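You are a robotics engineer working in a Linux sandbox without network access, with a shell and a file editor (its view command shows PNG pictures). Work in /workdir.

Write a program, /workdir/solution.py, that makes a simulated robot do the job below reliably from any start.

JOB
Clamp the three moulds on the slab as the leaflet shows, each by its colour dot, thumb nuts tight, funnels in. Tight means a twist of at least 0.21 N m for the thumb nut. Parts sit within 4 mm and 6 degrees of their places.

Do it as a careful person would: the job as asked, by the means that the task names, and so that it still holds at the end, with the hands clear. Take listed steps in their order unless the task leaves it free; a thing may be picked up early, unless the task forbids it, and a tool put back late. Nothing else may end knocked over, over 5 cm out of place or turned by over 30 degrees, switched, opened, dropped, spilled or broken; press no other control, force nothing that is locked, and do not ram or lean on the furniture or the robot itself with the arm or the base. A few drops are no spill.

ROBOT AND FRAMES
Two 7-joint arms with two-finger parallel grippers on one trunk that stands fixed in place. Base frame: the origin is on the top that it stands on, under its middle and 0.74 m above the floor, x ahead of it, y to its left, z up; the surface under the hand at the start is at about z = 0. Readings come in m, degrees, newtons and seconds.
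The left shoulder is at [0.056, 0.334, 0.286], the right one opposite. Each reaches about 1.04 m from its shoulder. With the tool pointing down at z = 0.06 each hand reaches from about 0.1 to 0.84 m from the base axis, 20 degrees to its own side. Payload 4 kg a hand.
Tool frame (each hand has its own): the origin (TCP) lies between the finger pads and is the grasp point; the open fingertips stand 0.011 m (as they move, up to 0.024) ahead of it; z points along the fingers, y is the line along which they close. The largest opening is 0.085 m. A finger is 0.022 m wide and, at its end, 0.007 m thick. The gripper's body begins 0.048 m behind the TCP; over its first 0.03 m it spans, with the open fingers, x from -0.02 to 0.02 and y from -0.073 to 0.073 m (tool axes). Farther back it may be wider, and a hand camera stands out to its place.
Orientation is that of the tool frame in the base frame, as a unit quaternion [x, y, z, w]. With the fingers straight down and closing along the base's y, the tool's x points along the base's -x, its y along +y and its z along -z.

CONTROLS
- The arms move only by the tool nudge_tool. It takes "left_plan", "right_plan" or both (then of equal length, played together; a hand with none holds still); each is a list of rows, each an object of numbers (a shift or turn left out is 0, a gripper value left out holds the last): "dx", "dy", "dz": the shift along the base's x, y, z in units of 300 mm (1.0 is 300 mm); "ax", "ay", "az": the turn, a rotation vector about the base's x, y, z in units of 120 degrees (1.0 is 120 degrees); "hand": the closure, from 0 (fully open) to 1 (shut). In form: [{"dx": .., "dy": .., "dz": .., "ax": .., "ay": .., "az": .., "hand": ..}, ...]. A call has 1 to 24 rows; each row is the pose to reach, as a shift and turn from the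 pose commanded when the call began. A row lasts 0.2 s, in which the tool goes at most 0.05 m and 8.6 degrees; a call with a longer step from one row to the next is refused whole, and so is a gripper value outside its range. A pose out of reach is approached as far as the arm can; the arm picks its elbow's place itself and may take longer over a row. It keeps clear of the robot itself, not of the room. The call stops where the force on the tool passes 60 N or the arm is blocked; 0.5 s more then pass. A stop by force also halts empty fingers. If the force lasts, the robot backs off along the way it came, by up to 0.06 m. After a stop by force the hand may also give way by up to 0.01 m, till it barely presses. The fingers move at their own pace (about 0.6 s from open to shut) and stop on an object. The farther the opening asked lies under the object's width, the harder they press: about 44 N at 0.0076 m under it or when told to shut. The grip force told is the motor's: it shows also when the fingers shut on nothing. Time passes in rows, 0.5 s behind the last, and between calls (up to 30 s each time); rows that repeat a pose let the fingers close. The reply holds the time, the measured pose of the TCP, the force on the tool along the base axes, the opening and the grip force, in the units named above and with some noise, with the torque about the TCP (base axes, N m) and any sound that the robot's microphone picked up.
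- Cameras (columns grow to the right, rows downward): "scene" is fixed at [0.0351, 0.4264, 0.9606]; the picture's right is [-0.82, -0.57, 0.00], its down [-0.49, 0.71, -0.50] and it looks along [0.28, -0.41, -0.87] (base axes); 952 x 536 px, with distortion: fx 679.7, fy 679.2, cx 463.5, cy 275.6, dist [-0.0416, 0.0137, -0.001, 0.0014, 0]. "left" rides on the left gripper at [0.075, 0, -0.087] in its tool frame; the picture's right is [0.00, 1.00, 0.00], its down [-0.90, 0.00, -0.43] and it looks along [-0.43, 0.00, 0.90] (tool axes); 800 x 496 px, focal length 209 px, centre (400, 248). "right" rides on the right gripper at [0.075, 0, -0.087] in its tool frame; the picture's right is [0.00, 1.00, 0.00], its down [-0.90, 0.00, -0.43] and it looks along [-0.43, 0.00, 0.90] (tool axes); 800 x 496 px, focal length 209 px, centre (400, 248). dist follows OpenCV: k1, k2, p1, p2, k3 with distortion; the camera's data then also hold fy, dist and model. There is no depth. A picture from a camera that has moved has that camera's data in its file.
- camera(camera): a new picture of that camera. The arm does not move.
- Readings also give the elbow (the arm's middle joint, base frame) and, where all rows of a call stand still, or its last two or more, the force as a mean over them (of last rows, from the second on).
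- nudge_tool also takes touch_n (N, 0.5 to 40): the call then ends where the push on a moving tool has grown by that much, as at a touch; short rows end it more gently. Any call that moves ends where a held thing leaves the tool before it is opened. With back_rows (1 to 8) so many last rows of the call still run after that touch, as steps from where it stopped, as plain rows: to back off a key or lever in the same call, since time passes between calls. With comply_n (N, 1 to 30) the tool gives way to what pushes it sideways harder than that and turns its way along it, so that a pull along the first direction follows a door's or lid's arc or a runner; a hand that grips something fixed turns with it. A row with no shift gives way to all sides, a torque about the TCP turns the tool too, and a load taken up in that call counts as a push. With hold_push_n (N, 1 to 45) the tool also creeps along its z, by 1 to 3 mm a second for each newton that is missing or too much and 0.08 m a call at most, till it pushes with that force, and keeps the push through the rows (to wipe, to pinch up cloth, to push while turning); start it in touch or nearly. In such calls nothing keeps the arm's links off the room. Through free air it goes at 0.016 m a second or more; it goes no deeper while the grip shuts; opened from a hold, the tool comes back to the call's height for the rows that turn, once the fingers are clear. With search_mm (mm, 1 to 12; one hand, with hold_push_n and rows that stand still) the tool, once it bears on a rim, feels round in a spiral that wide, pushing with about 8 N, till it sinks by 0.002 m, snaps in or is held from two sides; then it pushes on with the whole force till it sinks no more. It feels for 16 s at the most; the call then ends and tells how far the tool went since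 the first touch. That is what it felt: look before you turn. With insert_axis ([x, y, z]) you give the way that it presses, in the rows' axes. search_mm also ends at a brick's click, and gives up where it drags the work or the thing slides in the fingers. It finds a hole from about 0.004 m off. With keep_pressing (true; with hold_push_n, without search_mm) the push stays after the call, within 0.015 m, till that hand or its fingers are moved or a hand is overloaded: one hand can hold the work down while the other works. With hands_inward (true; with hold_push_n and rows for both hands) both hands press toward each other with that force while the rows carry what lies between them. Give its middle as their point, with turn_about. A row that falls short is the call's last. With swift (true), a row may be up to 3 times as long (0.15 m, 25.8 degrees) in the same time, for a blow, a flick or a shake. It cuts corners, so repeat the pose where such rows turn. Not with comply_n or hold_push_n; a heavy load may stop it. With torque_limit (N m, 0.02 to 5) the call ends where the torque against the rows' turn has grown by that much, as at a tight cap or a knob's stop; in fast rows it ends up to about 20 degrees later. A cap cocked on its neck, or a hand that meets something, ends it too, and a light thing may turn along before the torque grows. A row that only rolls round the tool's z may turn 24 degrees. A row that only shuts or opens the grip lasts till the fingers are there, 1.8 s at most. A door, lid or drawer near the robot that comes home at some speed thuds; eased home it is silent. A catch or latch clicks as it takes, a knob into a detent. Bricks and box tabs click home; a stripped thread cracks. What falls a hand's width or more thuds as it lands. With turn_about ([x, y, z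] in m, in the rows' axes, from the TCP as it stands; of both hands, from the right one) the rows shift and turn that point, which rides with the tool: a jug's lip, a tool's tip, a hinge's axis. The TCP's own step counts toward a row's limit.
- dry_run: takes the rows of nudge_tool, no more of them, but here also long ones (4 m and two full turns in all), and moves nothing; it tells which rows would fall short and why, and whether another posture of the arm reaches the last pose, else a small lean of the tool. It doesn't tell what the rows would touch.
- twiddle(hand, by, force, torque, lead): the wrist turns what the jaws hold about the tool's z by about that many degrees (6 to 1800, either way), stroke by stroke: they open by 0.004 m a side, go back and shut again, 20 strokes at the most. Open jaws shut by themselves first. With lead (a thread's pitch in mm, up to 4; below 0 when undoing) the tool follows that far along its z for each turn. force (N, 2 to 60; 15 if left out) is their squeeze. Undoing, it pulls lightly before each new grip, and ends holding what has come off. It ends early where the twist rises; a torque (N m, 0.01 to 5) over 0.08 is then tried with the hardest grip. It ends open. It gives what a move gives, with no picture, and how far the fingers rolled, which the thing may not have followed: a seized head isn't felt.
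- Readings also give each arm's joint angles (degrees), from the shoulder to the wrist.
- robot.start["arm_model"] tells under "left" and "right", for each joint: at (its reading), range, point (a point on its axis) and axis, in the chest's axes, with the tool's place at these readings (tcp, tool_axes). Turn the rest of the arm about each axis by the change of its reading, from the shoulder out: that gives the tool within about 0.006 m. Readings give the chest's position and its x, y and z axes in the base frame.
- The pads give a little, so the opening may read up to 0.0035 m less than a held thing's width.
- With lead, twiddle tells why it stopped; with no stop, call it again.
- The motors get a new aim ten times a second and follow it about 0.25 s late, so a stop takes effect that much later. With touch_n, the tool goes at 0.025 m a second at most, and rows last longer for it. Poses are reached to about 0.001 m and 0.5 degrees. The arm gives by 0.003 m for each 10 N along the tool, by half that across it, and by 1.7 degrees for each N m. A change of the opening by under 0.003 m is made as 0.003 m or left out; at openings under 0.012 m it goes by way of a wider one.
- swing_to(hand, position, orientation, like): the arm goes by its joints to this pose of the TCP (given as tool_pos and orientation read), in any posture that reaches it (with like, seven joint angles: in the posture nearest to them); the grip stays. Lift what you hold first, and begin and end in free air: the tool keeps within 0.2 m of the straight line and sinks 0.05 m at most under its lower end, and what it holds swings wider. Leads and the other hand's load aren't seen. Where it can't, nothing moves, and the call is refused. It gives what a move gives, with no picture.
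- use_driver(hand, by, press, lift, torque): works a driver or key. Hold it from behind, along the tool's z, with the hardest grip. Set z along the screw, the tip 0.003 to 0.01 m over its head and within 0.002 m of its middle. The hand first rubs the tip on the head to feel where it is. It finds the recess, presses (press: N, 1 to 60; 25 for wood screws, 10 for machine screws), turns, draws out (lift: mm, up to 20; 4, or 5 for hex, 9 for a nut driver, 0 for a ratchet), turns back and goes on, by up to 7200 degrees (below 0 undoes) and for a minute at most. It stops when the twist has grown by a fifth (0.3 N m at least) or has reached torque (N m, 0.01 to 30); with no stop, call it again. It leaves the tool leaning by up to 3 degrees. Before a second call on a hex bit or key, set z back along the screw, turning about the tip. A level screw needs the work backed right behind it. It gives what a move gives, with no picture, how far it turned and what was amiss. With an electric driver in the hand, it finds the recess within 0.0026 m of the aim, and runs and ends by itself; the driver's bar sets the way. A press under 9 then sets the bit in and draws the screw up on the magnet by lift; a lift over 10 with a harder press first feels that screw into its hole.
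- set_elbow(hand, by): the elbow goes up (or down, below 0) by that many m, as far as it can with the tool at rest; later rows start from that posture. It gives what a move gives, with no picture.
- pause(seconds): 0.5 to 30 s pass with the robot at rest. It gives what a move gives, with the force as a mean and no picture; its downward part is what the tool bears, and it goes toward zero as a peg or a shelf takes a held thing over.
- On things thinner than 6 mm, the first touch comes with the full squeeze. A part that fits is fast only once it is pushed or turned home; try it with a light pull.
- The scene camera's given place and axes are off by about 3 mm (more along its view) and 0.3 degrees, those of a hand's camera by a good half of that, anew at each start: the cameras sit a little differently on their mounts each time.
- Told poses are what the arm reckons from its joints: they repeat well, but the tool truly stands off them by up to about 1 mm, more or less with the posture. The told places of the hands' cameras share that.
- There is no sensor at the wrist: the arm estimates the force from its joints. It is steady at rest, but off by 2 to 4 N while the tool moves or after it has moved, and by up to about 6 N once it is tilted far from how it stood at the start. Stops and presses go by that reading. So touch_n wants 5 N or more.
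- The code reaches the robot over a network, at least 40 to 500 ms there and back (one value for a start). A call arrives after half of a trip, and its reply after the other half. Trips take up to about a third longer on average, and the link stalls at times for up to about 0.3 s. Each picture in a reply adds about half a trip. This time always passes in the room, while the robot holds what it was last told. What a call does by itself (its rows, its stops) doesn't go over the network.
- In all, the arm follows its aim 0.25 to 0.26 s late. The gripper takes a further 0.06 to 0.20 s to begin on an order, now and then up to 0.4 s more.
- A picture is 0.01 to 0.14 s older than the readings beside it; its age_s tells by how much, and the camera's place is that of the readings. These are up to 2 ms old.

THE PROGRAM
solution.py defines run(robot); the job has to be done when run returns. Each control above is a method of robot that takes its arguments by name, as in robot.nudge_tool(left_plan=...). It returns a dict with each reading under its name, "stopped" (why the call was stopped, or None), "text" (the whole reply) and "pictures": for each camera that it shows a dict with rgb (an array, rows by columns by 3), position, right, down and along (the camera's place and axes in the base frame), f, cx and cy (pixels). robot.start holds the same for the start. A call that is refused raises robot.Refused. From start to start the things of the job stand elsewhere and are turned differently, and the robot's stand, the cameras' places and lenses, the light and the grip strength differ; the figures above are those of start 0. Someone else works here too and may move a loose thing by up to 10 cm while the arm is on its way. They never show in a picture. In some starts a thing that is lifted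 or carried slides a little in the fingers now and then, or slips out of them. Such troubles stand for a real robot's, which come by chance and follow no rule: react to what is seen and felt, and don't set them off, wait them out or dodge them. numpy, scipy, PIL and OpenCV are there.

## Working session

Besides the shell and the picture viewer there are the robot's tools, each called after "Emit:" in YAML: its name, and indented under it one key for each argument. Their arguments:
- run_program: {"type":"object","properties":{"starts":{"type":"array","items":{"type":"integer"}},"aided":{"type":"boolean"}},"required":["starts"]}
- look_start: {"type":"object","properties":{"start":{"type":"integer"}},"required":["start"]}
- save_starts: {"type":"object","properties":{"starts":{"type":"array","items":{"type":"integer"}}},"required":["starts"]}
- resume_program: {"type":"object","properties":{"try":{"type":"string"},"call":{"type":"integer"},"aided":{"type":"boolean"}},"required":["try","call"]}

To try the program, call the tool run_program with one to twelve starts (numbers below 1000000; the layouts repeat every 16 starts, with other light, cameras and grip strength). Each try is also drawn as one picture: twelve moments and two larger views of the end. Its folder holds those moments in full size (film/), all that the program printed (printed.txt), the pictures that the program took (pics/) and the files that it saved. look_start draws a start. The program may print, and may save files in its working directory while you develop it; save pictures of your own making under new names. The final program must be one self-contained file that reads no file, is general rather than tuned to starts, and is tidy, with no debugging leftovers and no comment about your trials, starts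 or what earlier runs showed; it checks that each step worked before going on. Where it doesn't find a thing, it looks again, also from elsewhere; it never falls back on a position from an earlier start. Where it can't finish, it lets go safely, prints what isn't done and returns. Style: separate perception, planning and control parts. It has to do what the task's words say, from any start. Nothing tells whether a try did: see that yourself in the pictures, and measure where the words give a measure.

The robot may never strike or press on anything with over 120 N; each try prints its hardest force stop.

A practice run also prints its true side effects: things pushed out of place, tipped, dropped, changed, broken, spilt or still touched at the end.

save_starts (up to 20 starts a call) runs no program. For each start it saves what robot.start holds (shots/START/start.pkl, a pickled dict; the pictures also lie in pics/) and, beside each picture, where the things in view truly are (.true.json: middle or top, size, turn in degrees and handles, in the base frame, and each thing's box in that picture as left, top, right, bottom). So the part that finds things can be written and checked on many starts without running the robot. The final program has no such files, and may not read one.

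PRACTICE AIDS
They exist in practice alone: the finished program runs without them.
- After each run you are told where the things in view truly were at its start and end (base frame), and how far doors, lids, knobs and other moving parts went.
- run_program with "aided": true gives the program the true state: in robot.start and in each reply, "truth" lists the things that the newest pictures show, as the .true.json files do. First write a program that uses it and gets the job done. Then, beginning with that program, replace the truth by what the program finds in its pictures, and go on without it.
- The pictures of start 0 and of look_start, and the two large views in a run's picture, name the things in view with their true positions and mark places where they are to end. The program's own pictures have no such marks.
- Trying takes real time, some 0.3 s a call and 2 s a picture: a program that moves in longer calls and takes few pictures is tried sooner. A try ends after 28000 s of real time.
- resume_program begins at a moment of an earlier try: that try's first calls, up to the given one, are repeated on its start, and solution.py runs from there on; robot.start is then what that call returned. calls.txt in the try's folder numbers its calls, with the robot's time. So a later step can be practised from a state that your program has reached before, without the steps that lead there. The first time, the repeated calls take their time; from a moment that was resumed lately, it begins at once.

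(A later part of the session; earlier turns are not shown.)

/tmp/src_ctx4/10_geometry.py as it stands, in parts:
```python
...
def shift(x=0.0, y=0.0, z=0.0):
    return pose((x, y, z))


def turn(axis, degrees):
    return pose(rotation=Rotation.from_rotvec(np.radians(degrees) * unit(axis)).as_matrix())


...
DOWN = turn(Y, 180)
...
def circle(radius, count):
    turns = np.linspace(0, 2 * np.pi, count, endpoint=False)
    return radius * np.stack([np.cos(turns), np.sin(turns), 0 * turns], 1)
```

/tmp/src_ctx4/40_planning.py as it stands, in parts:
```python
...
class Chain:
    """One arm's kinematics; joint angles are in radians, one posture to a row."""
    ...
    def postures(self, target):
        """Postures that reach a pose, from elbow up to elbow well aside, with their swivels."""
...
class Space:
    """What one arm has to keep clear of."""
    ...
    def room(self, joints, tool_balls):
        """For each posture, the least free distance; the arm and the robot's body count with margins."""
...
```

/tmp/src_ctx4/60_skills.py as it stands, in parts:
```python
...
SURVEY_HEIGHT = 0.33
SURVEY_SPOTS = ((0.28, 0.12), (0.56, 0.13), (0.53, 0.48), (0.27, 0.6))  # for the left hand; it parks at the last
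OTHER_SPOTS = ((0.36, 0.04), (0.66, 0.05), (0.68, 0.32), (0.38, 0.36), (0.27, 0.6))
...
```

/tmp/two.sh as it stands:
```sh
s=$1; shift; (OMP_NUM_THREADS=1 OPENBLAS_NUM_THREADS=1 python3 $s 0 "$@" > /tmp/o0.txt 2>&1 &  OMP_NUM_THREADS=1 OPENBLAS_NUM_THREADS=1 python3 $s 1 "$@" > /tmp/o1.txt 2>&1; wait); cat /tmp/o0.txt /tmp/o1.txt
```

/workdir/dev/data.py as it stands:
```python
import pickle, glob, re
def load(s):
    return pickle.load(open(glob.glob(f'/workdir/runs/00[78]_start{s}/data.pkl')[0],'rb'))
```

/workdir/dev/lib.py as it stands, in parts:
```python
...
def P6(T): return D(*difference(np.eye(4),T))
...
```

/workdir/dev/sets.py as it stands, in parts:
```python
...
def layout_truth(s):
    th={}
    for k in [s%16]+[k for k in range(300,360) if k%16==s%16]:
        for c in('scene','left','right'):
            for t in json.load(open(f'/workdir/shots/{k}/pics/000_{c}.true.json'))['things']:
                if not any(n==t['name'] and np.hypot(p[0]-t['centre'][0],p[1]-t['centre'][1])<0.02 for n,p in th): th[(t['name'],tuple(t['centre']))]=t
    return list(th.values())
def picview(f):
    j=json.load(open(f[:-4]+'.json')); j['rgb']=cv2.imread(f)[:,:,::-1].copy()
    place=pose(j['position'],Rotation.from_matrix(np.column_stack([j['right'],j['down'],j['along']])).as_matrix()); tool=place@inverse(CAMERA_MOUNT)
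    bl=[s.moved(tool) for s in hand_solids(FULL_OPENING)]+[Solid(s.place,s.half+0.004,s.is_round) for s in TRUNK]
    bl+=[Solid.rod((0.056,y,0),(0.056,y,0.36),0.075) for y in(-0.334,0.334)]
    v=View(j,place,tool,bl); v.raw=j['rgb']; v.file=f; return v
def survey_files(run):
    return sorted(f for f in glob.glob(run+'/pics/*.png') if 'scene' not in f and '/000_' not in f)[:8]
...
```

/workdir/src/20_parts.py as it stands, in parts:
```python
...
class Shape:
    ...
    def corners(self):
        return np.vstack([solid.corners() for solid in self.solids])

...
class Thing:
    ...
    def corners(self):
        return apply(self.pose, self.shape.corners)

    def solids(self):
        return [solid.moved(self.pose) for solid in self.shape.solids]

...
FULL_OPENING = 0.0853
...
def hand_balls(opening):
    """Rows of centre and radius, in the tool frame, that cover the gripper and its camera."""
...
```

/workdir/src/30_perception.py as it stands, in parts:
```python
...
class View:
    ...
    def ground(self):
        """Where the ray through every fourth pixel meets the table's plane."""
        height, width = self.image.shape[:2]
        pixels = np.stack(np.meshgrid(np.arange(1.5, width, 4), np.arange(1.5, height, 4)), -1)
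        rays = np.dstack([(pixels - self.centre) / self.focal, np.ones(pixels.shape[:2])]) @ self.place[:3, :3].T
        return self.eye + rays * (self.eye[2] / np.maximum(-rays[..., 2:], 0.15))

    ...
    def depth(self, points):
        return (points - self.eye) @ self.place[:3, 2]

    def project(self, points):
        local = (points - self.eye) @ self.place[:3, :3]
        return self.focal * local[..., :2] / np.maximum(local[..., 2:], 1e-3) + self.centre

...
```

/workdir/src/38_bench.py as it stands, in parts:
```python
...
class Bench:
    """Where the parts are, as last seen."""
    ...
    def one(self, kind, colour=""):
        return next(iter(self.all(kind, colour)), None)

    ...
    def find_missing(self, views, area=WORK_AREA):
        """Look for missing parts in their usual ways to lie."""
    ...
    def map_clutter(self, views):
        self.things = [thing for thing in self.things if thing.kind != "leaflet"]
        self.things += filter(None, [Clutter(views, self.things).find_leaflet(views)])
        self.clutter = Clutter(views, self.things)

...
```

```bash
cd /workdir; cat src/36_fallen.py dev/hooks.py build.sh; cat dev/table.py; cat dev/show.sh; ls runs | tail -30
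```

```text
BRASS = ("yellow", "wood")  # what the boss under a nut is taken for


class FallenFinder:
    """Finds one part that may lie any way up, on the table or on other parts, from its silhouettes."""

    def __init__(self, views, area, known, kind, colour):
        self.views, self.area, self.known = views, area, known
        self.thing = Thing(kind, np.eye(4), colour)
        self.signs = [self.sign_map(view) for view in views]

    def sign_map(self, view):
        """A picture that is 1 where the part may show, below 0 where it does not and 0 where that cannot be told."""
        labels, materials = view.open_labels, (self.thing.material, AKIN.get(self.thing.material))
        own = is_among(labels, *materials)
        if self.thing.kind == "nut":
            own |= is_among(labels, *BRASS) & (cv2.dilate(np.uint8(own), np.ones((9, 9))) > 0)
        signs = np.where(own, 1.0, np.where(is_among(labels, "table"), -1.0, -0.4))
        for thing in sorted(self.known, key=lambda thing: thing.kind != "slab"):
            region = region_of(view, thing.solids(), 0.003) & own
            if thing.kind == "slab" and self.thing.material == "grey" and region.any():
                shade = np.log(view.image.mean(2) + 4)
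                contrast = (shade - np.median(shade[region])) * (1 if self.thing.kind == "funnel" else -1)
                inner = region_of(view, thing.solids()[:1], -0.002) & ~region_of(view, thing.solids()[1:], 0.003)
                signs[region] = np.where(contrast > 0.3, inner, -0.4)[region]
            elif thing.material in materials or thing.kind == "leaflet":
                signs[region] = -0.1
        return cv2.GaussianBlur(np.float32(np.where(labels == UNSEEN, 0, signs)), (0, 0), 0.8)

    def sample(self, view, signs, points):
        pixels = np.where(view.depth(points)[..., None] > 0.03, view.project(points), -9).astype(np.float32)
        return cv2.remap(signs, pixels, None, cv2.INTER_LINEAR)

    def spots(self):
        """The likeliest places for the part, as poses at its middle."""
        if self.thing.kind in LONG:
            top, spots = TopView(self.views, self.area), []
            for height in (0.008, 0.03, 0.06):
                solids = [solid.moved(shift(z=height - 0.008)) for solid in self.thing.shape.solids]
                spots += [shift(z=height) @ place for place in top.match(self.thing.material, (height,), solids, range(0, 180, 4), 2)]
            return spots
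        points = np.stack([grid(self.area, 0.004, height) for height in np.arange(0.012, 0.11, 0.01)], 2)
        votes = np.array([self.sample(view, signs, points.reshape(len(points), -1, 3)) for view, signs in zip(self.views, self.signs)])
        votes = (votes.sum(0) / (np.abs(votes).sum(0) + 1)).reshape(points.shape[:3])
        votes = ndimage.uniform_filter(votes, (5, 5, 1)) - 1.5 * points[..., 2]
        best, levels = votes.max(2), votes.argmax(2)
        peaks = np.argwhere((best == ndimage.maximum_filter(best, 15)) & (best > 0.1))
        return [pose(points[i, j, levels[i, j]]) for i, j in sorted(peaks, key=lambda peak: -best[tuple(peak)])[:4]]

    def coverage(self, middles, rotations):
        """For each pose, the share of the part's usual silhouette that lies on its own pixels, less that beside them."""
        shape, matrices = self.thing.shape, rotations.as_matrix().transpose(0, 2, 1)
        points = (shape.surface[:, :3] - shape.size[2] / 2 * Z) @ matrices + middles[:, None]
        patches = shape.surface[:, 3:] @ matrices
        total = 0
        for view, signs in zip(self.views, self.signs):
            facing = np.maximum((patches * unit(view.eye - middles)[:, None]).sum(2), 0)
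            total += (facing * self.sample(view, signs, points)).sum(1)
        usual = np.linalg.norm(shape.surface[:, 3:], axis=1).sum() / 4
        return total / len(self.views) / usual - 30 * np.maximum(-0.001 - points[..., 2].min(1), 0) - 2 * middles[:, 2]

    def settle(self, spot, rest):
        """The pose near a spot and a way to lie that covers the part's pixels best."""
        random, shape = np.random.default_rng(0), self.thing.shape
        is_long = self.thing.kind in LONG
        yaws = Rotation.from_euler("z", yaw_of(spot) + random.uniform(-1, 1, (600, 1)) * (3 if is_long else 180), degrees=True)
        rotations, middles = yaws * Rotation.from_matrix(rest[:3, :3]), np.tile(spot[:3, 3], (600, 1))
        for scale in (1, 0.7, 0.5, 0.4, 0.3, 0.2, 0.15, 0.1):
            turns = random.normal(0, scale, (600, 3)) * np.radians((18, 3, 2) if is_long else (15, 15, 15))
            rotations = rotations * Rotation.from_rotvec(turns)
            middles = middles + random.normal(0, 0.006 * scale, (600, 3))
            best = np.argsort(-self.coverage(middles, rotations))[:20].repeat(30)
            rotations, middles = rotations[best], middles[best]
        return pose(middles[0], rotations[0].as_matrix()) @ shift(z=-shape.size[2] / 2)

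    def judge(self, place):
        """Fit a rough pose to the edges; returns a merit and the thing."""
        thing = replace(self.thing, pose=place)
        solids = solids_of([other for other in self.known if distance(other.pose, place) < 0.3])
        turns = (6, 1, 1) if thing.kind in LONG else (6, 6, 15 if thing.kind == "nut" else 6)
        for _ in range(2):
            fit = fit_outline(self.views, thing, solids, spread_of(2.5, 2.5, 2.5, *turns), thing.pose @ shift(z=thing.shape.size[2] / 2))
            thing.pose = fit.pose
        coverage = self.coverage(thing.middle[None], Rotation.from_matrix(thing.pose[None, :3, :3]))[0]
        if fit.points < 25 or fit.agreement < GOOD_AGREEMENT or coverage < 0.15:
            return 0.0, thing
        return fit.agreement + coverage, thing

    def guesses(self):
        """A merit and a thing for each likely place, the best first; the merit is 0 where no outline fits."""
        rests = [rest for rest in RESTS[self.thing.kind] if quarter_turns(rest) < 2 or self.thing.kind == "funnel"]
        results = [max((self.judge(self.settle(spot, rest)) for rest in rests), key=lambda result: result[0]) for spot in self.spots()]
        guesses = []
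        for merit, thing in sorted(results, key=lambda result: -result[0]):
            if all(np.linalg.norm(thing.middle - other.middle) > 0.04 for _, other in guesses):
                guesses.append((merit, right_way_up(self.views, thing)))
        return guesses


def right_way_up(views, thing):
    """Turn a part whose outline is the same both ways up so that it agrees with the look of its faces."""
    height = {"block": BLOCK, "nut": NUT + 0.0048}.get(thing.kind, thing.shape.size[2])
    flipped = replace(thing, pose=thing.pose @ shift(z=height) @ turn(X, 180))
    if thing.kind == "bar":
        return min((thing, flipped), key=lambda option: tilt_of(option.pose))
    if thing.kind == "nut":
        return max((thing, flipped), key=lambda option: brass_share(views, option) + 0.15 * (tilt_of(option.pose) < 45))
    if thing.kind in SOFT:
        hollow_on_top = hollowness(views, thing) - hollowness(views, flipped)
        return flipped if hollow_on_top * (1 if thing.kind == "block" else -1) < 0 else thing
    return thing


def brass_share(views, nut):
    """How much of the brass boss under a nut shows where it should."""
    ring = circle(1.0, 16)
    points = apply(nut.pose, np.vstack([0.006 * ring - 0.0005 * Z, 0.0085 * ring + 0.002 * Z]))
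    shown = [view.labels_at(points[None])[0][view.shows(points, nut.solids(), 0.0)] for view in views]
    return is_among(np.concatenate(shown), *BRASS).sum() / (sum(map(len, shown)) + 8)


def hollowness(views, thing, radius=0.0095):
    """Above zero if the top of a mould half is hollow out to a radius, below zero if it is flat, zero if it is unseen."""
    inner, rim = (apply(thing.pose, circle(size, 24) + thing.shape.size[2] * Z) for size in (radius, 0.0175))
    total = 0.0
    for view in views:
        facing = unit(view.eye - inner[0]) @ thing.pose[:3, 2]
        if facing > 0.15 and view.shows(rim).mean() > 0.7:
            total += facing ** 2 * (np.median(view.shades(rim)) - view.shades(inner).mean() - 0.18)
    return total



import pickle as _pickle
_log=open('log.txt','w'); _state={'clock':0,'n':0,'calls':0}
def LOG(*a): print('%4.0f #%d'%(_state['clock'],_state['calls']),*a,file=_log,flush=True)
def D(o,r): return 'd[%s] r[%s]'%(' '.join('%.1f'%v for v in np.array(o)*1e3),' '.join('%.1f'%v for v in r))
def P6(T): return D(*difference(np.eye(4),T))
def DRAW(view,things,tag):
    _state['n']+=1; k=2
    im=cv2.resize((255*(view.image/255).clip(0,1)**0.75).astype(np.uint8)[:,:,::-1],None,fx=k,fy=k,interpolation=cv2.INTER_CUBIC)
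    for t in things:
        rows=t.shape.outline(apply(inverse(t.pose),view.eye)); P=apply(t.pose,rows[:,:3])
        ok=view.shows(P,solids_of(things,t))
        for u in view.project(P[ok]): cv2.circle(im,tuple(np.round(((u+.5)*k-.5)*4).astype(int).tolist()),4,(0,0,255),-1,shift=2)
    cv2.imwrite('o%03d_%s.jpg'%(_state['n'],tag),im[:800,250:1350])
    _pickle.dump(dict(image=view.rgb,f=view.focal,place=view.place,tool=view.tool,blockers=[(s.place,s.half,s.is_round) for s in view.blockers],things=[(t.kind,t.pose,t.colour,t.fitted) for t in things],call=_state['calls']),open('o%03d.pkl'%_state['n'],'wb'))
    LOG('  pic o%03d'%_state['n'])
_vinit=View.__init__
def _vi(self,picture,*a): _vinit(self,picture,*a); self.rgb=cv2.imencode('.png',picture['rgb'])[1]
View.__init__=_vi
_call=Link.call
def _c(self,control,**a):
    r=_call(self,control,**a); _state['clock']=self.readings['clock']; _state['calls']+=1
    if r.get('stopped'): LOG('  stopped',control,r['stopped'])
    for w in ('leant','heard','sound','out of reach'):
        if w in r['text'] and control!='dry_run': i=r['text'].index(w); LOG('  TEXT',r['text'][max(0,i-60):i+100].replace('\n',' '))
    return r
Link.call=_c
import traceback as _tb
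_work=work_on
def work_on(*a):
    try: return _work(*a)
    except (ValueError,IndexError,TypeError,AttributeError,NameError,KeyError,cv2.error) as e:
        LOG('BUG',_tb.format_exc()); raise Trouble('bug %r'%e)
cd /workdir; cat src/*.py dev/hooks.py $1 > solution.py; python3 -m py_compile solution.py
import sys,re,glob
for f in sys.argv[1:]:
    print(f); cur=None
    def flush():
        if cur: print(' ',' | '.join(cur))
    for l in open(f+'/log.txt'):
        w=l.split(None,2); t=w[2].strip()
        if t.startswith('=== transfer'): flush(); cur=[w[0]+' '+t[13:].replace('True ','').replace('lean ','L')]; n=0
        elif cur is None: continue
        elif t.startswith('gripped'): cur.append('g%.1f'%(1e3*float(t.split()[1])))
        elif t.startswith('in hand'):
            n+=1
            if n==2: cur.append(re.sub(r' \[.*','',t[8:]).replace('agr ',''))
        elif t.startswith('felt'): cur.append('F'+re.search(r'd(\[.*?\])',t).group(1))
        elif t.startswith('lowered'): cur.append('l'+re.search(r'd\[.*? (\S+)\]',t).group(1))
        elif t.startswith('after:') and 'slab' not in t: cur.append('A '+re.search(r'\d\.\d\d.*r\[.*?\]',t).group(0))
        elif t.startswith(('TROUBLE','DROPPED')): cur.append(t[:60])
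    flush()
# usage: show.sh log [from-regex] [exclude-regex]
grep -v "${3:-pic o\|in hand\|pick \|at grasp\|sight\|line up}" $1 | sed 's/stopped nudge_tool stopped in//; s/; the commanded.*//; s/the force on the tool changed by as much as was asked/touch/; s/it sank and bears again, or is held from two sides/sank/; s/ hand)/)/; s/ \[0\.[0-9 .]*\]$//' | cut -c1-170 | awk "/${2:-.}/{f=1} f"
008_start175
009_start166
009_start172
009_start174
010_start172
011_start172
012_start164
012_start165
012_start166
012_start172
013_start177
013_start180
013_start181
013_start182
013_start183
013_start188
013_start190
013_start191
014_start192
014_start193
014_start194
014_start195
014_start197
014_start199
014_start201
014_start202
014_start203
014_start205
014_start206
014_start207
```

```bash
cd /workdir; bash dev/show.sh runs/014_start205/log.txt "^ 7[0-9][0-9] " | head -70; echo ------; cat runs/014_start205/printed.txt | head -40; ls runs/014_start205/pics | tail -30
```

```text
 719 #299 TROUBLE there is no way to move the nut
 750 #300 TROUBLE there is no way to move the nut
 806 #313 stock: missing [] ['pink', 'blue', 'yellow']
 806 #313 === transfer nut right 0.7 True lean 0 0
 818 #315   stopped swing_to stopped (right): the force on the tool passed its limit at 64 N (the readings are from after the stop)
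 818 #315 TROUBLE the right arm did not finish its swing (stopped (right): the force on the tool passed its limit at 64 N (the readings are from after the stop)
 820 #316 === transfer nut right 0.4 True lean 0 0
 826 #317    row 4 (right): the force on the tool passed its limit at 60 N (the readings are from after the stop)
 826 #317 TROUBLE the right hand did not get there (stopped in row 4 (right): the force on the tool passed its limit at 60 N (the readings are from after the stop)
 827 #318 === transfer nut right 0.4 True lean 0 0
 833 #319    row 4 (right): the force on the tool passed its limit at 74 N (the readings are from after the stop)
 833 #319 TROUBLE the right hand did not get there (stopped in row 4 (right): the force on the tool passed its limit at 74 N (the readings are from after the stop)
 862 #336 stock: missing [] ['pink', 'blue', 'yellow']
 862 #336 TROUBLE there is no way to move the nut
 894 #337 TROUBLE there is no way to move the nut
 918 #338 TROUBLE there is no way to move the nut
------
there is no way to move the nut
there is no way to move the nut
there is no way to move the nut
the right arm has no free way
the right arm has no free way
the right arm has no free way
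the right arm has no free way
the right arm has no free way
the right arm has no free way
the right arm did not finish its swing (stopped (right hand): the force on the tool passed its limit at 64 N (the readings are from after the stop); the commanded pose is now the measured one)
the right hand did not get there (stopped in row 4 (right hand): the force on the tool passed its limit at 60 N (the readings are from after the stop); the commanded pose is now the measured one)
the right hand did not get there (stopped in row 4 (right hand): the force on the tool passed its limit at 74 N (the readings are from after the stop); the commanded pose is now the measured one)
there is no way to move the nut
there is no way to move the nut
there is no way to move the nut
Not fitted: nut, funnel, funnel, funnel
327_left.json
327_left.png
340_left.json
340_left.png
347_left.json
347_left.png
350_left.json
350_left.png
352_left.json
352_left.png
354_left.json
354_left.png
356_right.json
356_right.png
367_right.json
367_right.png
369_right.json
369_right.png
371_right.json
371_right.png
373_right.json
373_right.png
375_left.json
375_left.png
377_left.json
377_left.png
379_left.json
379_left.png
381_left.json
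381_left.png
```

```bash
cd /workdir; bash dev/show.sh runs/014_start194/log.txt "^1[1-9][0-9][0-9] " | head -90; cat dev/sets.py; cat /tmp/w/t5.py; cat /tmp/w/two.sh
```

```text
1107 #546 gripped 0.0403 0.0421 28.2 [0.7, 1.8, 0.8]
1118 #552 TROUBLE the yellow block is not where it was
1137 #558    row 14 (left): touch
1138 #559 DROPPED yellow cover d[473.3 -106.7 29.7] r[150.7 62.4 -41.4] 0.052
1138 #559 LOST yellow cover
1160 #570 LOST funnel
1160 #570 LOST funnel
1160 #570 LOST nut
1160 #570 stock: missing [('bar', ''), ('holder', '')] ['pink', 'blue', 'yellow']
1160 #570 === transfer yellow cover left 3.8 True lean 30 30
1174 #574 LOST nut
1188 #585 gripped 0.0403 0.0421 28.9 [-0.9, 1.3, -0.8]
1200 #591 TROUBLE the yellow block is not where it was
1228 #598    row 15 (left): touch
1229 #599 DROPPED yellow cover d[476.3 -110.9 30.4] r[-0.0 -151.8 0.3] 0.052
1229 #599 LOST yellow cover
1270 #619 LOST bar
1270 #619 LOST nut
1270 #619 stock: missing [('bar', '')] ['pink', 'blue', 'yellow']
1296 #627 guesses []
1326 #644 stock: missing [('bar', '')] ['pink', 'blue', 'yellow']
1326 #644 guesses []
1326 #644 === transfer yellow cover right 4.1 True lean 30 30
1336 #645 TROUBLE swing_to was refused: it found no way there; nothing moved
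1372 #665 LOST funnel
1372 #665 stock: missing [('bar', '')] ['pink', 'blue', 'yellow']
1372 #665 === transfer yellow cover right 4.2 True lean 30 30
1398 #680 gripped 0.0403 0.0421 28.6 [-0.6, -0.8, -0.9]
1413 #686 TROUBLE the yellow block is not where it was
1415 #687   TEXT t axes: [[1.0, 0.0, 0.0], [0.0, 1.0, 0.0], [0.0, 0.0, 1.0]] heard: thud, thud
1440 #693    row 11 (right): touch
1441 #694 DROPPED yellow cover d[477.9 -149.4 31.8] r[-0.2 -152.8 -0.0] 0.0528
1441 #694 LOST yellow cover
1478 #713 stock: missing [('bar', '')] ['pink', 'blue', 'yellow']
1478 #713 === transfer yellow cover right 4.1 True lean 30 30
1502 #728 gripped 0.0403 0.0421 28.6 [-2.3, -1.9, 1.9]
1515 #734 TROUBLE the yellow block is not where it was
1539 #741    row 7 (right): touch
1540 #742 DROPPED yellow cover d[477.4 -110.2 38.0] r[-173.0 -0.0 47.9] 0.0515
1540 #742 LOST yellow cover
1578 #762 LOST nut
1578 #762 stock: missing [('bar', '')] ['pink', 'blue', 'yellow']
1578 #762 === transfer yellow cover right 4.1 True lean 30 30
1606 #777 gripped 0.0403 0.0421 28.6 [-1.4, 0.8, -2.3]
1620 #783 TROUBLE the yellow block is not where it was
1645 #790    row 13 (right): touch
1647 #791 DROPPED yellow cover d[439.2 -149.9 29.0] r[-172.8 -0.9 49.5] 0.052
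1647 #791 LOST yellow cover
import json,os,re
def layout_truth(s):
    th={}
    for k in [s%16]+[k for k in range(300,360) if k%16==s%16]:
        for c in('scene','left','right'):
            for t in json.load(open(f'/workdir/shots/{k}/pics/000_{c}.true.json'))['things']:
                if not any(n==t['name'] and np.hypot(p[0]-t['centre'][0],p[1]-t['centre'][1])<0.02 for n,p in th): th[(t['name'],tuple(t['centre']))]=t
    return list(th.values())
def picview(f):
    j=json.load(open(f[:-4]+'.json')); j['rgb']=cv2.imread(f)[:,:,::-1].copy()
    place=pose(j['position'],Rotation.from_matrix(np.column_stack([j['right'],j['down'],j['along']])).as_matrix()); tool=place@inverse(CAMERA_MOUNT)
    bl=[s.moved(tool) for s in hand_solids(FULL_OPENING)]+[Solid(s.place,s.half+0.004,s.is_round) for s in TRUNK]
    bl+=[Solid.rod((0.056,y,0),(0.056,y,0.36),0.075) for y in(-0.334,0.334)]
    v=View(j,place,tool,bl); v.raw=j['rgb']; v.file=f; return v
def survey_files(run):
    return sorted(f for f in glob.glob(run+'/pics/*.png') if 'scene' not in f and '/000_' not in f)[:8]
SURVEYS=[r for r in sorted(glob.glob('/workdir/runs/0*_start*')) if int(r.split('/')[-1][:3]) in (7,8,13,14,15)]
exec(open('/workdir/dev/lib.py').read()); exec(open('/workdir/dev/sets.py').read())
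k=int(sys.argv[1]); sel=sys.argv[2:]
for r in [r for r in SURVEYS if not sel or any(a in r for a in sel)][k::2]:
    s=int(r.split('start')[1]); t0=time.time()
    vs=mkviews(load(s),lambda p:p['tag']=='survey') if '/00' in r else [picview(f) for f in survey_files(r)]
    b=Bench(); b.find_missing(vs); b.map_clutter(vs); found=b.things; tr=LT=layout_truth(s)
    th=truth_things(tr); tl={tuple(x['centre'][:2]):x['tilt'] for x in tr}; msg=[]
    for t in th:
        c=[f for f in found if f.name==t.name]
        f=min(c,key=lambda f:np.linalg.norm((f.middle-t.middle)[:2])) if c else None
        e=np.linalg.norm((f.middle-t.middle)[:2])*1e3 if c else 999; tilt=tl[tuple(t.pose[:2,3])]
        per={'slab':360,'nut':60}.get(t.kind,180); dy=0 if t.kind=='funnel' or not c else (yaw_of(f.pose)-yaw_of(t.pose)+per/2)%per-per/2
        if e>7 or abs(dy)>(20 if t.kind=='nut' else 5) or abs(tilt_of(f.pose)-tilt)>12 or (not tilt and abs(f.pose[2,3]-t.pose[2,3])>.004): msg.append('%s@%s e%.0f dy%.0f tilt %d/%d'%(t.name,t.pose[:2,3],e,dy,tilt_of(f.pose) if c else -1,tilt))
    lf=b.one('leaflet'); l=[x for x in tr if x['name']=='leaflet'][0]
    if lf is None or np.linalg.norm(lf.pose[:2,3]-l['centre'][:2])>0.012: msg.append('LEAF %s'%(lf and (lf.pose[:2,3]-l['centre'][:2]).round(3)))
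    print(r[-12:],len(found),'%.0fs'%(time.time()-t0),bool(b.dots),'clut',(b.clutter.heights>=0).sum(),b.missing(),msg,flush=True)
export OMP_NUM_THREADS=1 OPENBLAS_NUM_THREADS=1
f=$1; shift
python3 $f 0 "$@" > /tmp/w/o0.txt 2>&1 & python3 $f 1 "$@" > /tmp/w/o1.txt 2>&1; wait; cat /tmp/w/o0.txt /tmp/w/o1.txt
```

```bash
cd /workdir; python3 dev/table.py runs/014_start205 | cut -c1-220; sed -n 1,30p runs/014_start205/calls.txt | cut -c1-260; echo ...; sed -n 296,322p runs/014_start205/calls.txt | cut -c1-260; cat dev/lib.py
```

```text
runs/014_start205
  34 frame left 0.9 L0 0 | g54.1 | d[-0.4 -0.2 0.3] r[-0.3 0.2 -0.3] 1.00 246 1 | l0.0 | A 0.84 364 d[0.3 -0.5 0.1] r[-0.2 -0.1 0.1]
  107 pink block left 0.8 L0 0 | g40.5 | d[-0.9 -0.5 0.4] r[0.1 2.3 -0.0] 1.00 52 1 | l-0.4 | A 0.98 52 d[0.0 0.5 -0.7] r[-0.3 -0.6 0.3]
  155 blue block left 0.7 L0 0 | g40.5 | d[-0.1 -0.1 1.7] r[0.1 1.1 0.0] 1.00 52 1 | l0.2 | A 0.96 52 d[0.1 -0.6 -0.4] r[-0.3 0.3 0.5]
  198 yellow block left 3.8 L30 30 | g40.5 | d[-0.1 -0.1 -0.1] r[0.0 0.4 0.1] 0.98 48 1 | l-0.2 | A 1.00 50 d[0.9 0.2 -1.2] r[-0.6 -0.0 0.7]
  258 pink cover left 5.8 L45 45 | g40.5 | d[-0.7 -0.4 0.8] r[-0.3 -1.4 0.2] 0.98 50 1 | l0.3 | A 1.00 76 d[0.0 1.0 -0.5] r[0.5 -1.6 0.0]
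  304 blue cover left 3.8 L30 30 | g40.5 | d[-0.1 -0.6 0.6] r[0.0 1.0 0.0] 1.00 54 1 | l-0.4 | A 1.00 76 d[0.8 -0.5 -0.8] r[-0.2 -0.1 0.1]
  354 yellow cover left 1.9 L15 15 | g40.5 | d[-0.4 -0.2 2.2] r[0.0 0.1 -0.3] 0.91 69 1 | l-1.3 | A 0.99 74 d[-0.6 0.5 -0.4] r[-0.1 0.4 -0.2]
  402 bar left 0.9 L0 0 | g32.0 | d[-1.0 -0.3 0.9] r[-0.0 0.4 -0.1] 0.96 114 1 | l-0.3 | A 1.00 164 d[0.3 -0.5 -0.1] r[-0.1 0.1 -0.1]
1 0.8 s nudge_tool
2 1.7 s nudge_tool
3 7.5 s swing_to
4 7.6 s camera
5 10.2 s nudge_tool
6 10.4 s camera
7 13.4 s nudge_tool
8 13.6 s camera
9 16.4 s nudge_tool
10 16.5 s camera
11 22.9 s swing_to
12 23.1 s camera
13 26.4 s nudge_tool
14 26.6 s camera
15 30.4 s nudge_tool
16 30.6 s camera
17 33.9 s nudge_tool
18 34.1 s camera
19 54.0 s swing_to
20 54.1 s camera
21 57.6 s nudge_tool
22 57.8 s camera
23 61.2 s nudge_tool
24 61.3 s camera
25 63.7 s nudge_tool
26 66.8 s swing_to
27 67.0 s camera
28 68.5 s nudge_tool
29 68.6 s camera
30 69.7 s nudge_tool
...
296 685.4 s nudge_tool
297 686.9 s nudge_tool
298 687.0 s camera
299 718.8 s pause
300 750.4 s pause
301 782.1 s pause
302 784.9 s swing_to
303 786.4 s nudge_tool
304 786.5 s camera
305 790.0 s nudge_tool
306 790.1 s camera
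307 792.8 s nudge_tool
308 793.0 s camera
309 796.4 s swing_to
310 796.5 s camera
311 802.3 s swing_to
312 802.4 s camera
313 806.3 s swing_to
314 816.3 s swing_to
315 818.4 s swing_to
316 820.0 s pause
317 825.8 s nudge_tool
318 827.4 s pause
319 833.2 s nudge_tool
320 834.9 s pause
321 838.0 s nudge_tool
322 838.1 s camera
import sys, glob, pickle, time; sys.path.insert(0,'/workdir/dev')
for _f in sorted(glob.glob('/workdir/src/*.py')): exec(compile(open(_f).read(),_f,'exec'))
from data import load
LOG=DRAW=lambda *a:None
def D(o,r): return 'd[%s] r[%s]'%(' '.join('%.1f'%v for v in np.array(o)*1e3),' '.join('%.1f'%v for v in r))
def P6(T): return D(*difference(np.eye(4),T))
_run=run
exec(open('/workdir/dev/collect.py').read().split('def run')[0])
def mkview(p,mount=np.eye(4)):
    side=p['cam']; r=p['read']
    tool=pose(r[side+'_tool_pos'],Rotation.from_quat(r[side+'_orientation']).as_matrix())
    place=pose(p['position'],Rotation.from_matrix(np.column_stack([p['right'],p['down'],p['along']])).as_matrix())
    return View(p,place@mount,tool,[s.moved(tool) for s in hand_solids(r[side+'_finger_gap'])]+TRUNK)
def draw(view,things,scale=2,solids=()):
    im=cv2.resize((255*(view.image/255).clip(0,1)**0.75).astype(np.uint8)[:,:,::-1],None,fx=scale,fy=scale,interpolation=cv2.INTER_CUBIC)
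    for t in things:
        rows=t.shape.outline(apply(inverse(t.pose),view.eye)); P=apply(t.pose,rows[:,:3])
        ok=view.shows(P,[s for o in things if o is not t for s in o.solids()]+list(solids))
        for u in view.project(P[ok]): cv2.circle(im,tuple(np.round(((u+.5)*scale-.5)*4).astype(int)),4,(0,0,255),-1,shift=2)
    return im
WANTED=[(k,'') for k in('slab','frame','bar','holder','nut','nut','funnel','funnel','funnel')]+[(k,c) for k in('block','cover') for c in COLOURS]
def mkviews(d,sel):
    ch={s:Chain(d['model'][s],np.array(d['chest'])) for s in('left','right')}; out=[]
    for p in d['shots']:
        if p['cam']=='scene' or not sel(p): continue
        v=mkview(p); v.blockers=v.blockers[:-5]+[Solid(s.place,s.half+0.006,s.is_round) for s in TRUNK]
        for s,c in ch.items():
            pts,_,tool=c.forward(np.radians(p['read'][s+'_joint angles'])[None]); pts=pts[0]
            v.blockers+=[Solid.rod(c.shoulder*[1,1,0],c.shoulder+0.06*Z,0.058),Solid.rod(pts[1],pts[3],0.065),Solid.rod(pts[3],pts[5],0.06)]
            if s!=p['cam']: v.blockers.append(Solid.rod(pts[5],apply(tool[0],0.03*Z),0.1))
        out.append(v)
    return out
def loadpic(f):
    d=pickle.load(open(f,'rb')); rgb=cv2.imdecode(d['image'],1)
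    v=View(dict(rgb=rgb,f=d.get('f',209.),cx=400,cy=248),d['place'],d['tool'],[Solid(*b) for b in d['blockers']]); v.raw=rgb
    return v,[Thing(*t) for t in d['things']]Traceback (most recent call last):
  File "/workdir/dev/table.py", line 7, in <module>
    w=l.split(None,2); t=w[2].strip()
                         ~^^^
IndexError: list index out of range
```

```bash
cd /workdir; ls runs/014_start205 runs/014_start205/film | head -40; python3 - <<'E'
exec(open('/workdir/dev/lib.py').read()); exec(open('/workdir/dev/sets.py').read())
for s in range(16):
    for t in layout_truth(s):
        if t['name'] in('leaflet',): print(s,t['centre'],t.get('turn'),t['size'])
print(set(t['name'] for s in range(16) for t in layout_truth(s)))
E
```

```text
runs/014_start205:
calls.txt
film
film.png
log.txt
o001.pkl
o001_pick.jpg
o002.pkl
o002_pick.jpg
o003.pkl
o003_aim.jpg
o004.pkl
o004_aim.jpg
o005.pkl
o005_after.jpg
o006.pkl
o006_pick.jpg
o007.pkl
o007_pick.jpg
o008.pkl
o008_aim.jpg
o009.pkl
o009_aim.jpg
o010.pkl
o010_after.jpg
o011.pkl
o011_pick.jpg
o012.pkl
o012_pick.jpg
o013.pkl
o013_aim.jpg
o014.pkl
o014_aim.jpg
o015.pkl
o015_after.jpg
o016.pkl
o016_pick.jpg
o017.pkl
o017_pick.jpg
o018.pkl
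0 [0.664, -0.175, 0.133] None [0.42, 0.193, 0.265]
1 [0.656, 0.285, 0.133] None [0.42, 0.193, 0.265]
2 [0.672, -0.171, 0.133] None [0.42, 0.193, 0.265]
3 [0.566, -0.031, 0.133] None [0.42, 0.193, 0.265]
4 [0.591, 0.096, 0.133] None [0.42, 0.193, 0.265]
5 [0.651, -0.048, 0.133] None [0.42, 0.193, 0.265]
6 [0.648, 0.077, 0.133] None [0.42, 0.193, 0.265]
7 [0.65, 0.122, 0.133] None [0.42, 0.193, 0.265]
8 [0.657, 0.121, 0.133] None [0.42, 0.193, 0.265]
9 [0.601, 0.014, 0.133] None [0.42, 0.193, 0.265]
10 [0.66, 0.004, 0.133] None [0.42, 0.193, 0.265]
11 [0.436, -0.264, 0.133] None [0.42, 0.193, 0.265]
12 [0.639, -0.13, 0.133] None [0.42, 0.193, 0.265]
13 [0.527, -0.319, 0.133] None [0.42, 0.193, 0.265]
14 [0.683, 0.006, 0.133] None [0.42, 0.193, 0.265]
15 [0.678, -0.1, 0.133] None [0.42, 0.193, 0.265]
{'clamp bar', 'pink mould cover', 'pocket frame', 'yellow mould block', 'funnel holder', 'small funnel', 'leaflet', 'blue mould cover', 'yellow mould cover', 'wood stain tin', 'clamping slab', 'thumb nut', 'pink mould block', 'blue mould block'}
```

```bash
cd /workdir; cat > /tmp/w/p1.py <<'E'
exec(open('/workdir/dev/lib.py').read()); exec(open('/workdir/dev/sets.py').read())
r='/workdir/runs/014_start205'
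vs=[picview(f) for f in survey_files(r)]
b=Bench(); b.find_missing(vs); b.map_clutter(vs)
lf=b.one('leaflet'); print(P6(lf.pose))
st=pickle.load(open('/workdir/shots/301/start.pkl','rb'))
ch={s:Chain(st['arm_model'][s],np.array(st['chest position'])) for s in('left','right')}
H=b.clutter.heights
im=np.zeros(H.shape+(3,),np.uint8); im[b.clutter.table]=(60,90,60); im[H>=0]=np.stack([255-H[H>=0]*800,H[H>=0]*0,H[H>=0]*900],1).clip(0,255)
im=cv2.resize(im,None,fx=5,fy=5,interpolation=cv2.INTER_NEAREST)
for t in b.things:
    for s in t.solids():
        c=s.corners(); px=((c[:,:2]-b.clutter.ground[0,0,:2])/0.01*5+2)[:,::-1].astype(np.int32)
        cv2.polylines(im,[cv2.convexHull(px)],True,(255,255,255))
cv2.imwrite('/tmp/w/c.png',im[::-1,::-1])
jl=np.radians(st['left_joint angles'])
for x,y in OTHER_SPOTS+SURVEY_SPOTS:
    T=shift(x,-y,SURVEY_HEIGHT)@turn(Z,-90)@DOWN
    J,sw=ch['right'].postures(T)
    sp=Space(ch['right'],b.things,b.clutter,ch['left'],ch['left'].postures(shift(.27,.6,.33)@turn(Z,90)@DOWN)[0][0])
    sp0=Space(ch['right'],b.things,None,ch['left'],ch['left'].postures(shift(.27,.6,.33)@turn(Z,90)@DOWN)[0][0])
    print(x,y,sw,sp.room(J,hand_balls(FULL_OPENING)).round(3),sp0.room(J,hand_balls(FULL_OPENING)).round(3))
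E
python3 /tmp/w/p1.py
```

```text
d[530.1 -309.9 0.1] r[0.0 0.0 179.4]
0.36 0.04 [  0  15 -15  30 -30  50 -50  70 -70] [0.011 0.007 0.019 0.007 0.024 0.008 0.025 0.008 0.025] [0.148 0.097 0.184 0.071 0.18  0.071 0.16  0.086 0.141]Traceback (most recent call last):
  File "/tmp/w/p1.py", line 22, in <module>
    print(x,y,sw,sp.room(J,hand_balls(FULL_OPENING)).round(3),sp0.room(J,hand_balls(FULL_OPENING)).round(3))
                 ~~~~~~~^^^^^^^^^^^^^^^^^^^^^^^^^^^^
  File "/workdir/src/40_planning.py", line 124, in room
    low = (centres[..., 2] - padded).min(0) < 0.32
          ~~~~~~~~~~~~~~~~~~~~~~~~~~~~~~^^^
    return umr_minimum(a, axis, None, out, keepdims, initial, where)
ValueError: zero-size array to reduction operation minimum which has no identity
```

View /tmp/w/c.png

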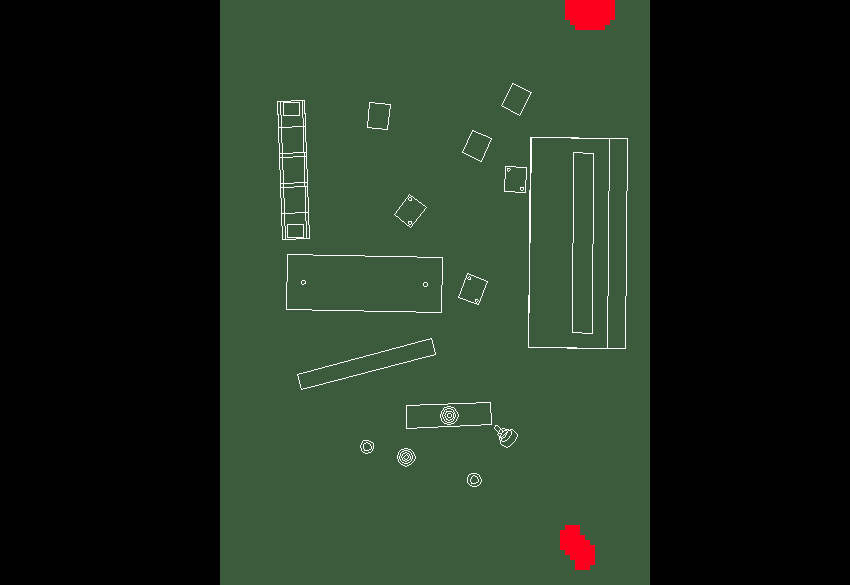

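```bash
cd /workdir; python3 - <<'E'
exec(open('/workdir/dev/lib.py').read()); exec(open('/workdir/dev/sets.py').read())
for s in range(16):
    for t in layout_truth(s):
        if t['name'] in('wood stain tin',): print(s,t['centre'],t['size'])
r='/workdir/runs/014_start205'
fs=survey_files(r); print(fs)
ims=[]
for f in fs:
    v=picview(f); p=np.array([[-0.08,-0.3,0.0]])
    if v.depth(p)[0]>0.03:
        u=v.project(p)[0]; print(f,u)
        im=cv2.imread(f); cv2.circle(im,tuple(u.astype(int).tolist()),6,(0,0,255),1); ims.append(im)
cv2.imwrite('/tmp/w/c.png',np.vstack([np.hstack(ims[-4:-2]),np.hstack(ims[-2:])]))
E
```

```text
0 [0.68, 0.45, 0.059] [0.108, 0.108, 0.118]
1 [0.68, 0.75, 0.059] [0.108, 0.108, 0.118]
2 [0.68, 0.45, 0.059] [0.108, 0.108, 0.118]
3 [0.58, 0.55, 0.059] [0.108, 0.108, 0.118]
4 [0.63, 0.7, 0.059] [0.108, 0.108, 0.118]
5 [0.68, 0.55, 0.059] [0.108, 0.108, 0.118]
7 [0.68, 0.6, 0.059] [0.108, 0.108, 0.118]
8 [0.68, 0.65, 0.059] [0.108, 0.108, 0.118]
10 [0.68, 0.6, 0.059] [0.108, 0.108, 0.118]
12 [0.68, 0.45, 0.059] [0.108, 0.108, 0.118]
14 [0.68, 0.55, 0.059] [0.108, 0.108, 0.118]
15 [0.68, 0.45, 0.059] [0.108, 0.108, 0.118]
['/workdir/runs/014_start205/pics/005_right.png', '/workdir/runs/014_start205/pics/007_right.png', '/workdir/runs/014_start205/pics/010_right.png', '/workdir/runs/014_start205/pics/012_right.png', '/workdir/runs/014_start205/pics/015_left.png', '/workdir/runs/014_start205/pics/017_left.png', '/workdir/runs/014_start205/pics/020_left.png', '/workdir/runs/014_start205/pics/022_left.png']
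/workdir/runs/014_start205/pics/005_right.png [244.30491062 270.08603716]
/workdir/runs/014_start205/pics/007_right.png [123.58528884 263.7370514 ]
/workdir/runs/014_start205/pics/010_right.png [18.14741076 76.87991857]
/workdir/runs/014_start205/pics/012_right.png [139.72857015 -35.79589028]
/workdir/runs/014_start205/pics/015_left.png [ 726.88989233 -202.4452755 ]
/workdir/runs/014_start205/pics/017_left.png [1002.94375814 -222.7308405 ]
/workdir/runs/014_start205/pics/020_left.png [ 2073.40255891 -1986.13289639]
```

View /tmp/w/c.png

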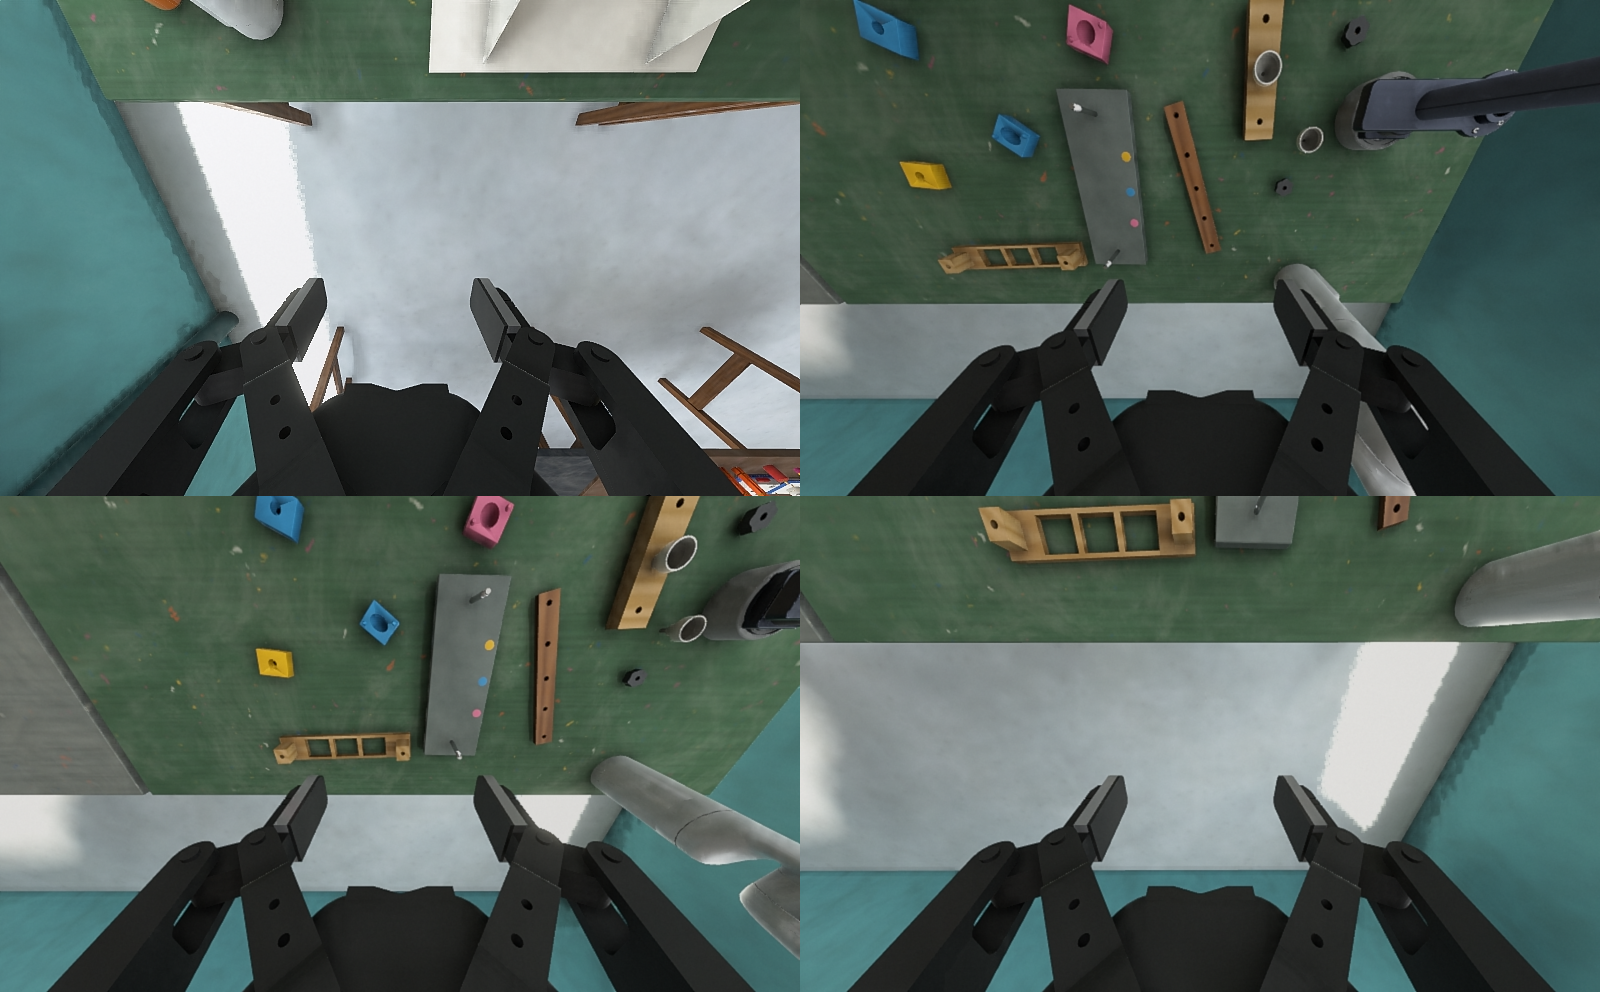

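```bash
cd /workdir; bash dev/show.sh runs/014_start195/log.txt | grep -v "lowered\|after:\|gripped" | tail -60; cat runs/014_start195/printed.txt | uniq -c | tail -30
```

```text
 220 #83 close look frame 1.79 [0.35  0.049 0.023] 0
 220 #83 === transfer frame left 0.2 True lean 0 0
 262 #110    row 9 (left): touch
 272 #111    row 2 (left): sank
 272 #111 felt d[0.6 1.9 0.1] r[0.2 0.1 0.0] [-0.2, 1.1, 0.8] True
 276 #114 === transfer pink block left 3.6 True lean 15 15
 336 #148 === transfer blue block left 6.3 False lean 30 30
 404 #181    row 8 (left): touch
 407 #184 === transfer blue block left 0.3 True lean 0 0
 459 #217 === transfer yellow block left 6.3 False lean 30 30
 522 #246 === transfer yellow block left 0.5 True lean 0 0
 573 #276    row 5 (left): touch
 576 #279 === transfer pink cover left 1.7 True lean 15 15
 625 #306    row 5 (left): touch
 628 #309 === transfer blue cover left 5.6 True lean 15 15
 662 #327 TROUBLE swing_to was refused: it found no way there; nothing moved
 694 #334    row 13 (left): touch
 696 #335 DROPPED blue cover d[345.9 49.5 29.0] r[178.5 0.0 22.3] 0.0521
 696 #335 LOST blue cover
 721 #343 guesses [(np.float64(2.05), array([0.349, 0.05 , 0.01 ]), 1)]
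 744 #349 close look blue cover 2.04 [0.349 0.049 0.011] 1
 744 #349 === transfer blue cover left 0.8 True lean 0 0
 800 #381 === transfer yellow cover left 0.9 True lean 0 0
 867 #418 LOST holder
 867 #418 LOST nut
 867 #418 stock: missing [('bar', ''), ('holder', ''), ('nut', '')] ['pink', 'blue', 'yellow']
 867 #418 guesses []
 867 #418 TROUBLE the bar is not to be found
 914 #435 stock: missing [('bar', ''), ('nut', '')] ['pink', 'blue', 'yellow']
 962 #444 guesses [(np.float64(1.46), array([ 0.175, -0.348,  0.014]), 28), (0.0, array([-0.196, -0.312,  0.009]), 27)]
1000 #453 close look nut 0.0 [ 0.17  -0.416  0.011] 19
1027 #462 LOST holder
1027 #462 stock: missing [('bar', ''), ('holder', ''), ('nut', '')] ['pink', 'blue', 'yellow']
1027 #462 guesses [(np.float64(1.54), array([0.536, 0.534, 0.013]), 107), (0.0, array([0.596, 0.509, 0.006]), 15), (0.0, array([0.826, 0.351, 0.009]), 22), (0.0, array([-
1043 #465 close look nut 1.71 [0.542 0.539 0.003] 7
1080 #481 stock: missing [('bar', '')] ['pink', 'blue', 'yellow']
1080 #481 guesses []
1080 #481 TROUBLE the bar is not to be found
1111 #491 LOST nut
1111 #491 LOST holder
1111 #491 stock: missing [('bar', ''), ('holder', '')] ['pink', 'blue', 'yellow']
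1111 #491 guesses []
1111 #491 TROUBLE the bar is not to be found
1156 #508 LOST nut
1156 #508 stock: missing [('bar', ''), ('nut', '')] ['pink', 'blue', 'yellow']
1199 #517 guesses [(np.float64(1.26), array([ 0.174, -0.351,  0.011]), 67), (0.0, array([-0.211, -0.3  ,  0.009]), 26)]
1230 #524 close look nut 0.0 [ 0.114 -0.42   0.01 ] 40
1253 #532 LOST holder
1253 #532 stock: missing [('bar', ''), ('holder', ''), ('nut', '')] ['pink', 'blue', 'yellow']
1253 #532 guesses [(0.0, array([0.607, 0.518, 0.004]), 8), (0.0, array([0.537, 0.542, 0.01 ]), 2), (0.0, array([0.828, 0.345, 0.01 ]), 21), (0.0, array([-0.162,  0.497,  
1274 #539 close look nut 0.0 [0.523 0.588 0.013] 12
1285 #544 close look nut 0.0 [0.571 0.546 0.008] 8
1323 #561 stock: missing [('bar', ''), ('nut', '')] ['pink', 'blue', 'yellow']
1323 #561 guesses []
1323 #561 TROUBLE the bar is not to be found
1360 #574 TROUBLE the right arm has no free way
1363 #575 TROUBLE the right arm has no free way
1369 #578 TROUBLE the right arm has no free way
1372 #579 TROUBLE the right arm has no free way
1378 #582 TROUBLE the right arm has no free way
      1 the frame has turned in the fingers
      1 swing_to was refused: it found no way there; nothing moved
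      2 the right arm has no free way
      1 the bar is not to be found
     17 the right arm has no free way
      1 the bar is not to be found
      2 the right arm has no free way
      1 the bar is not to be found
     15 the right arm has no free way
      1 the bar is not to be found
     15 the right arm has no free way
      1 Not fitted: bar, nut, nut, funnel, funnel, funnel
```

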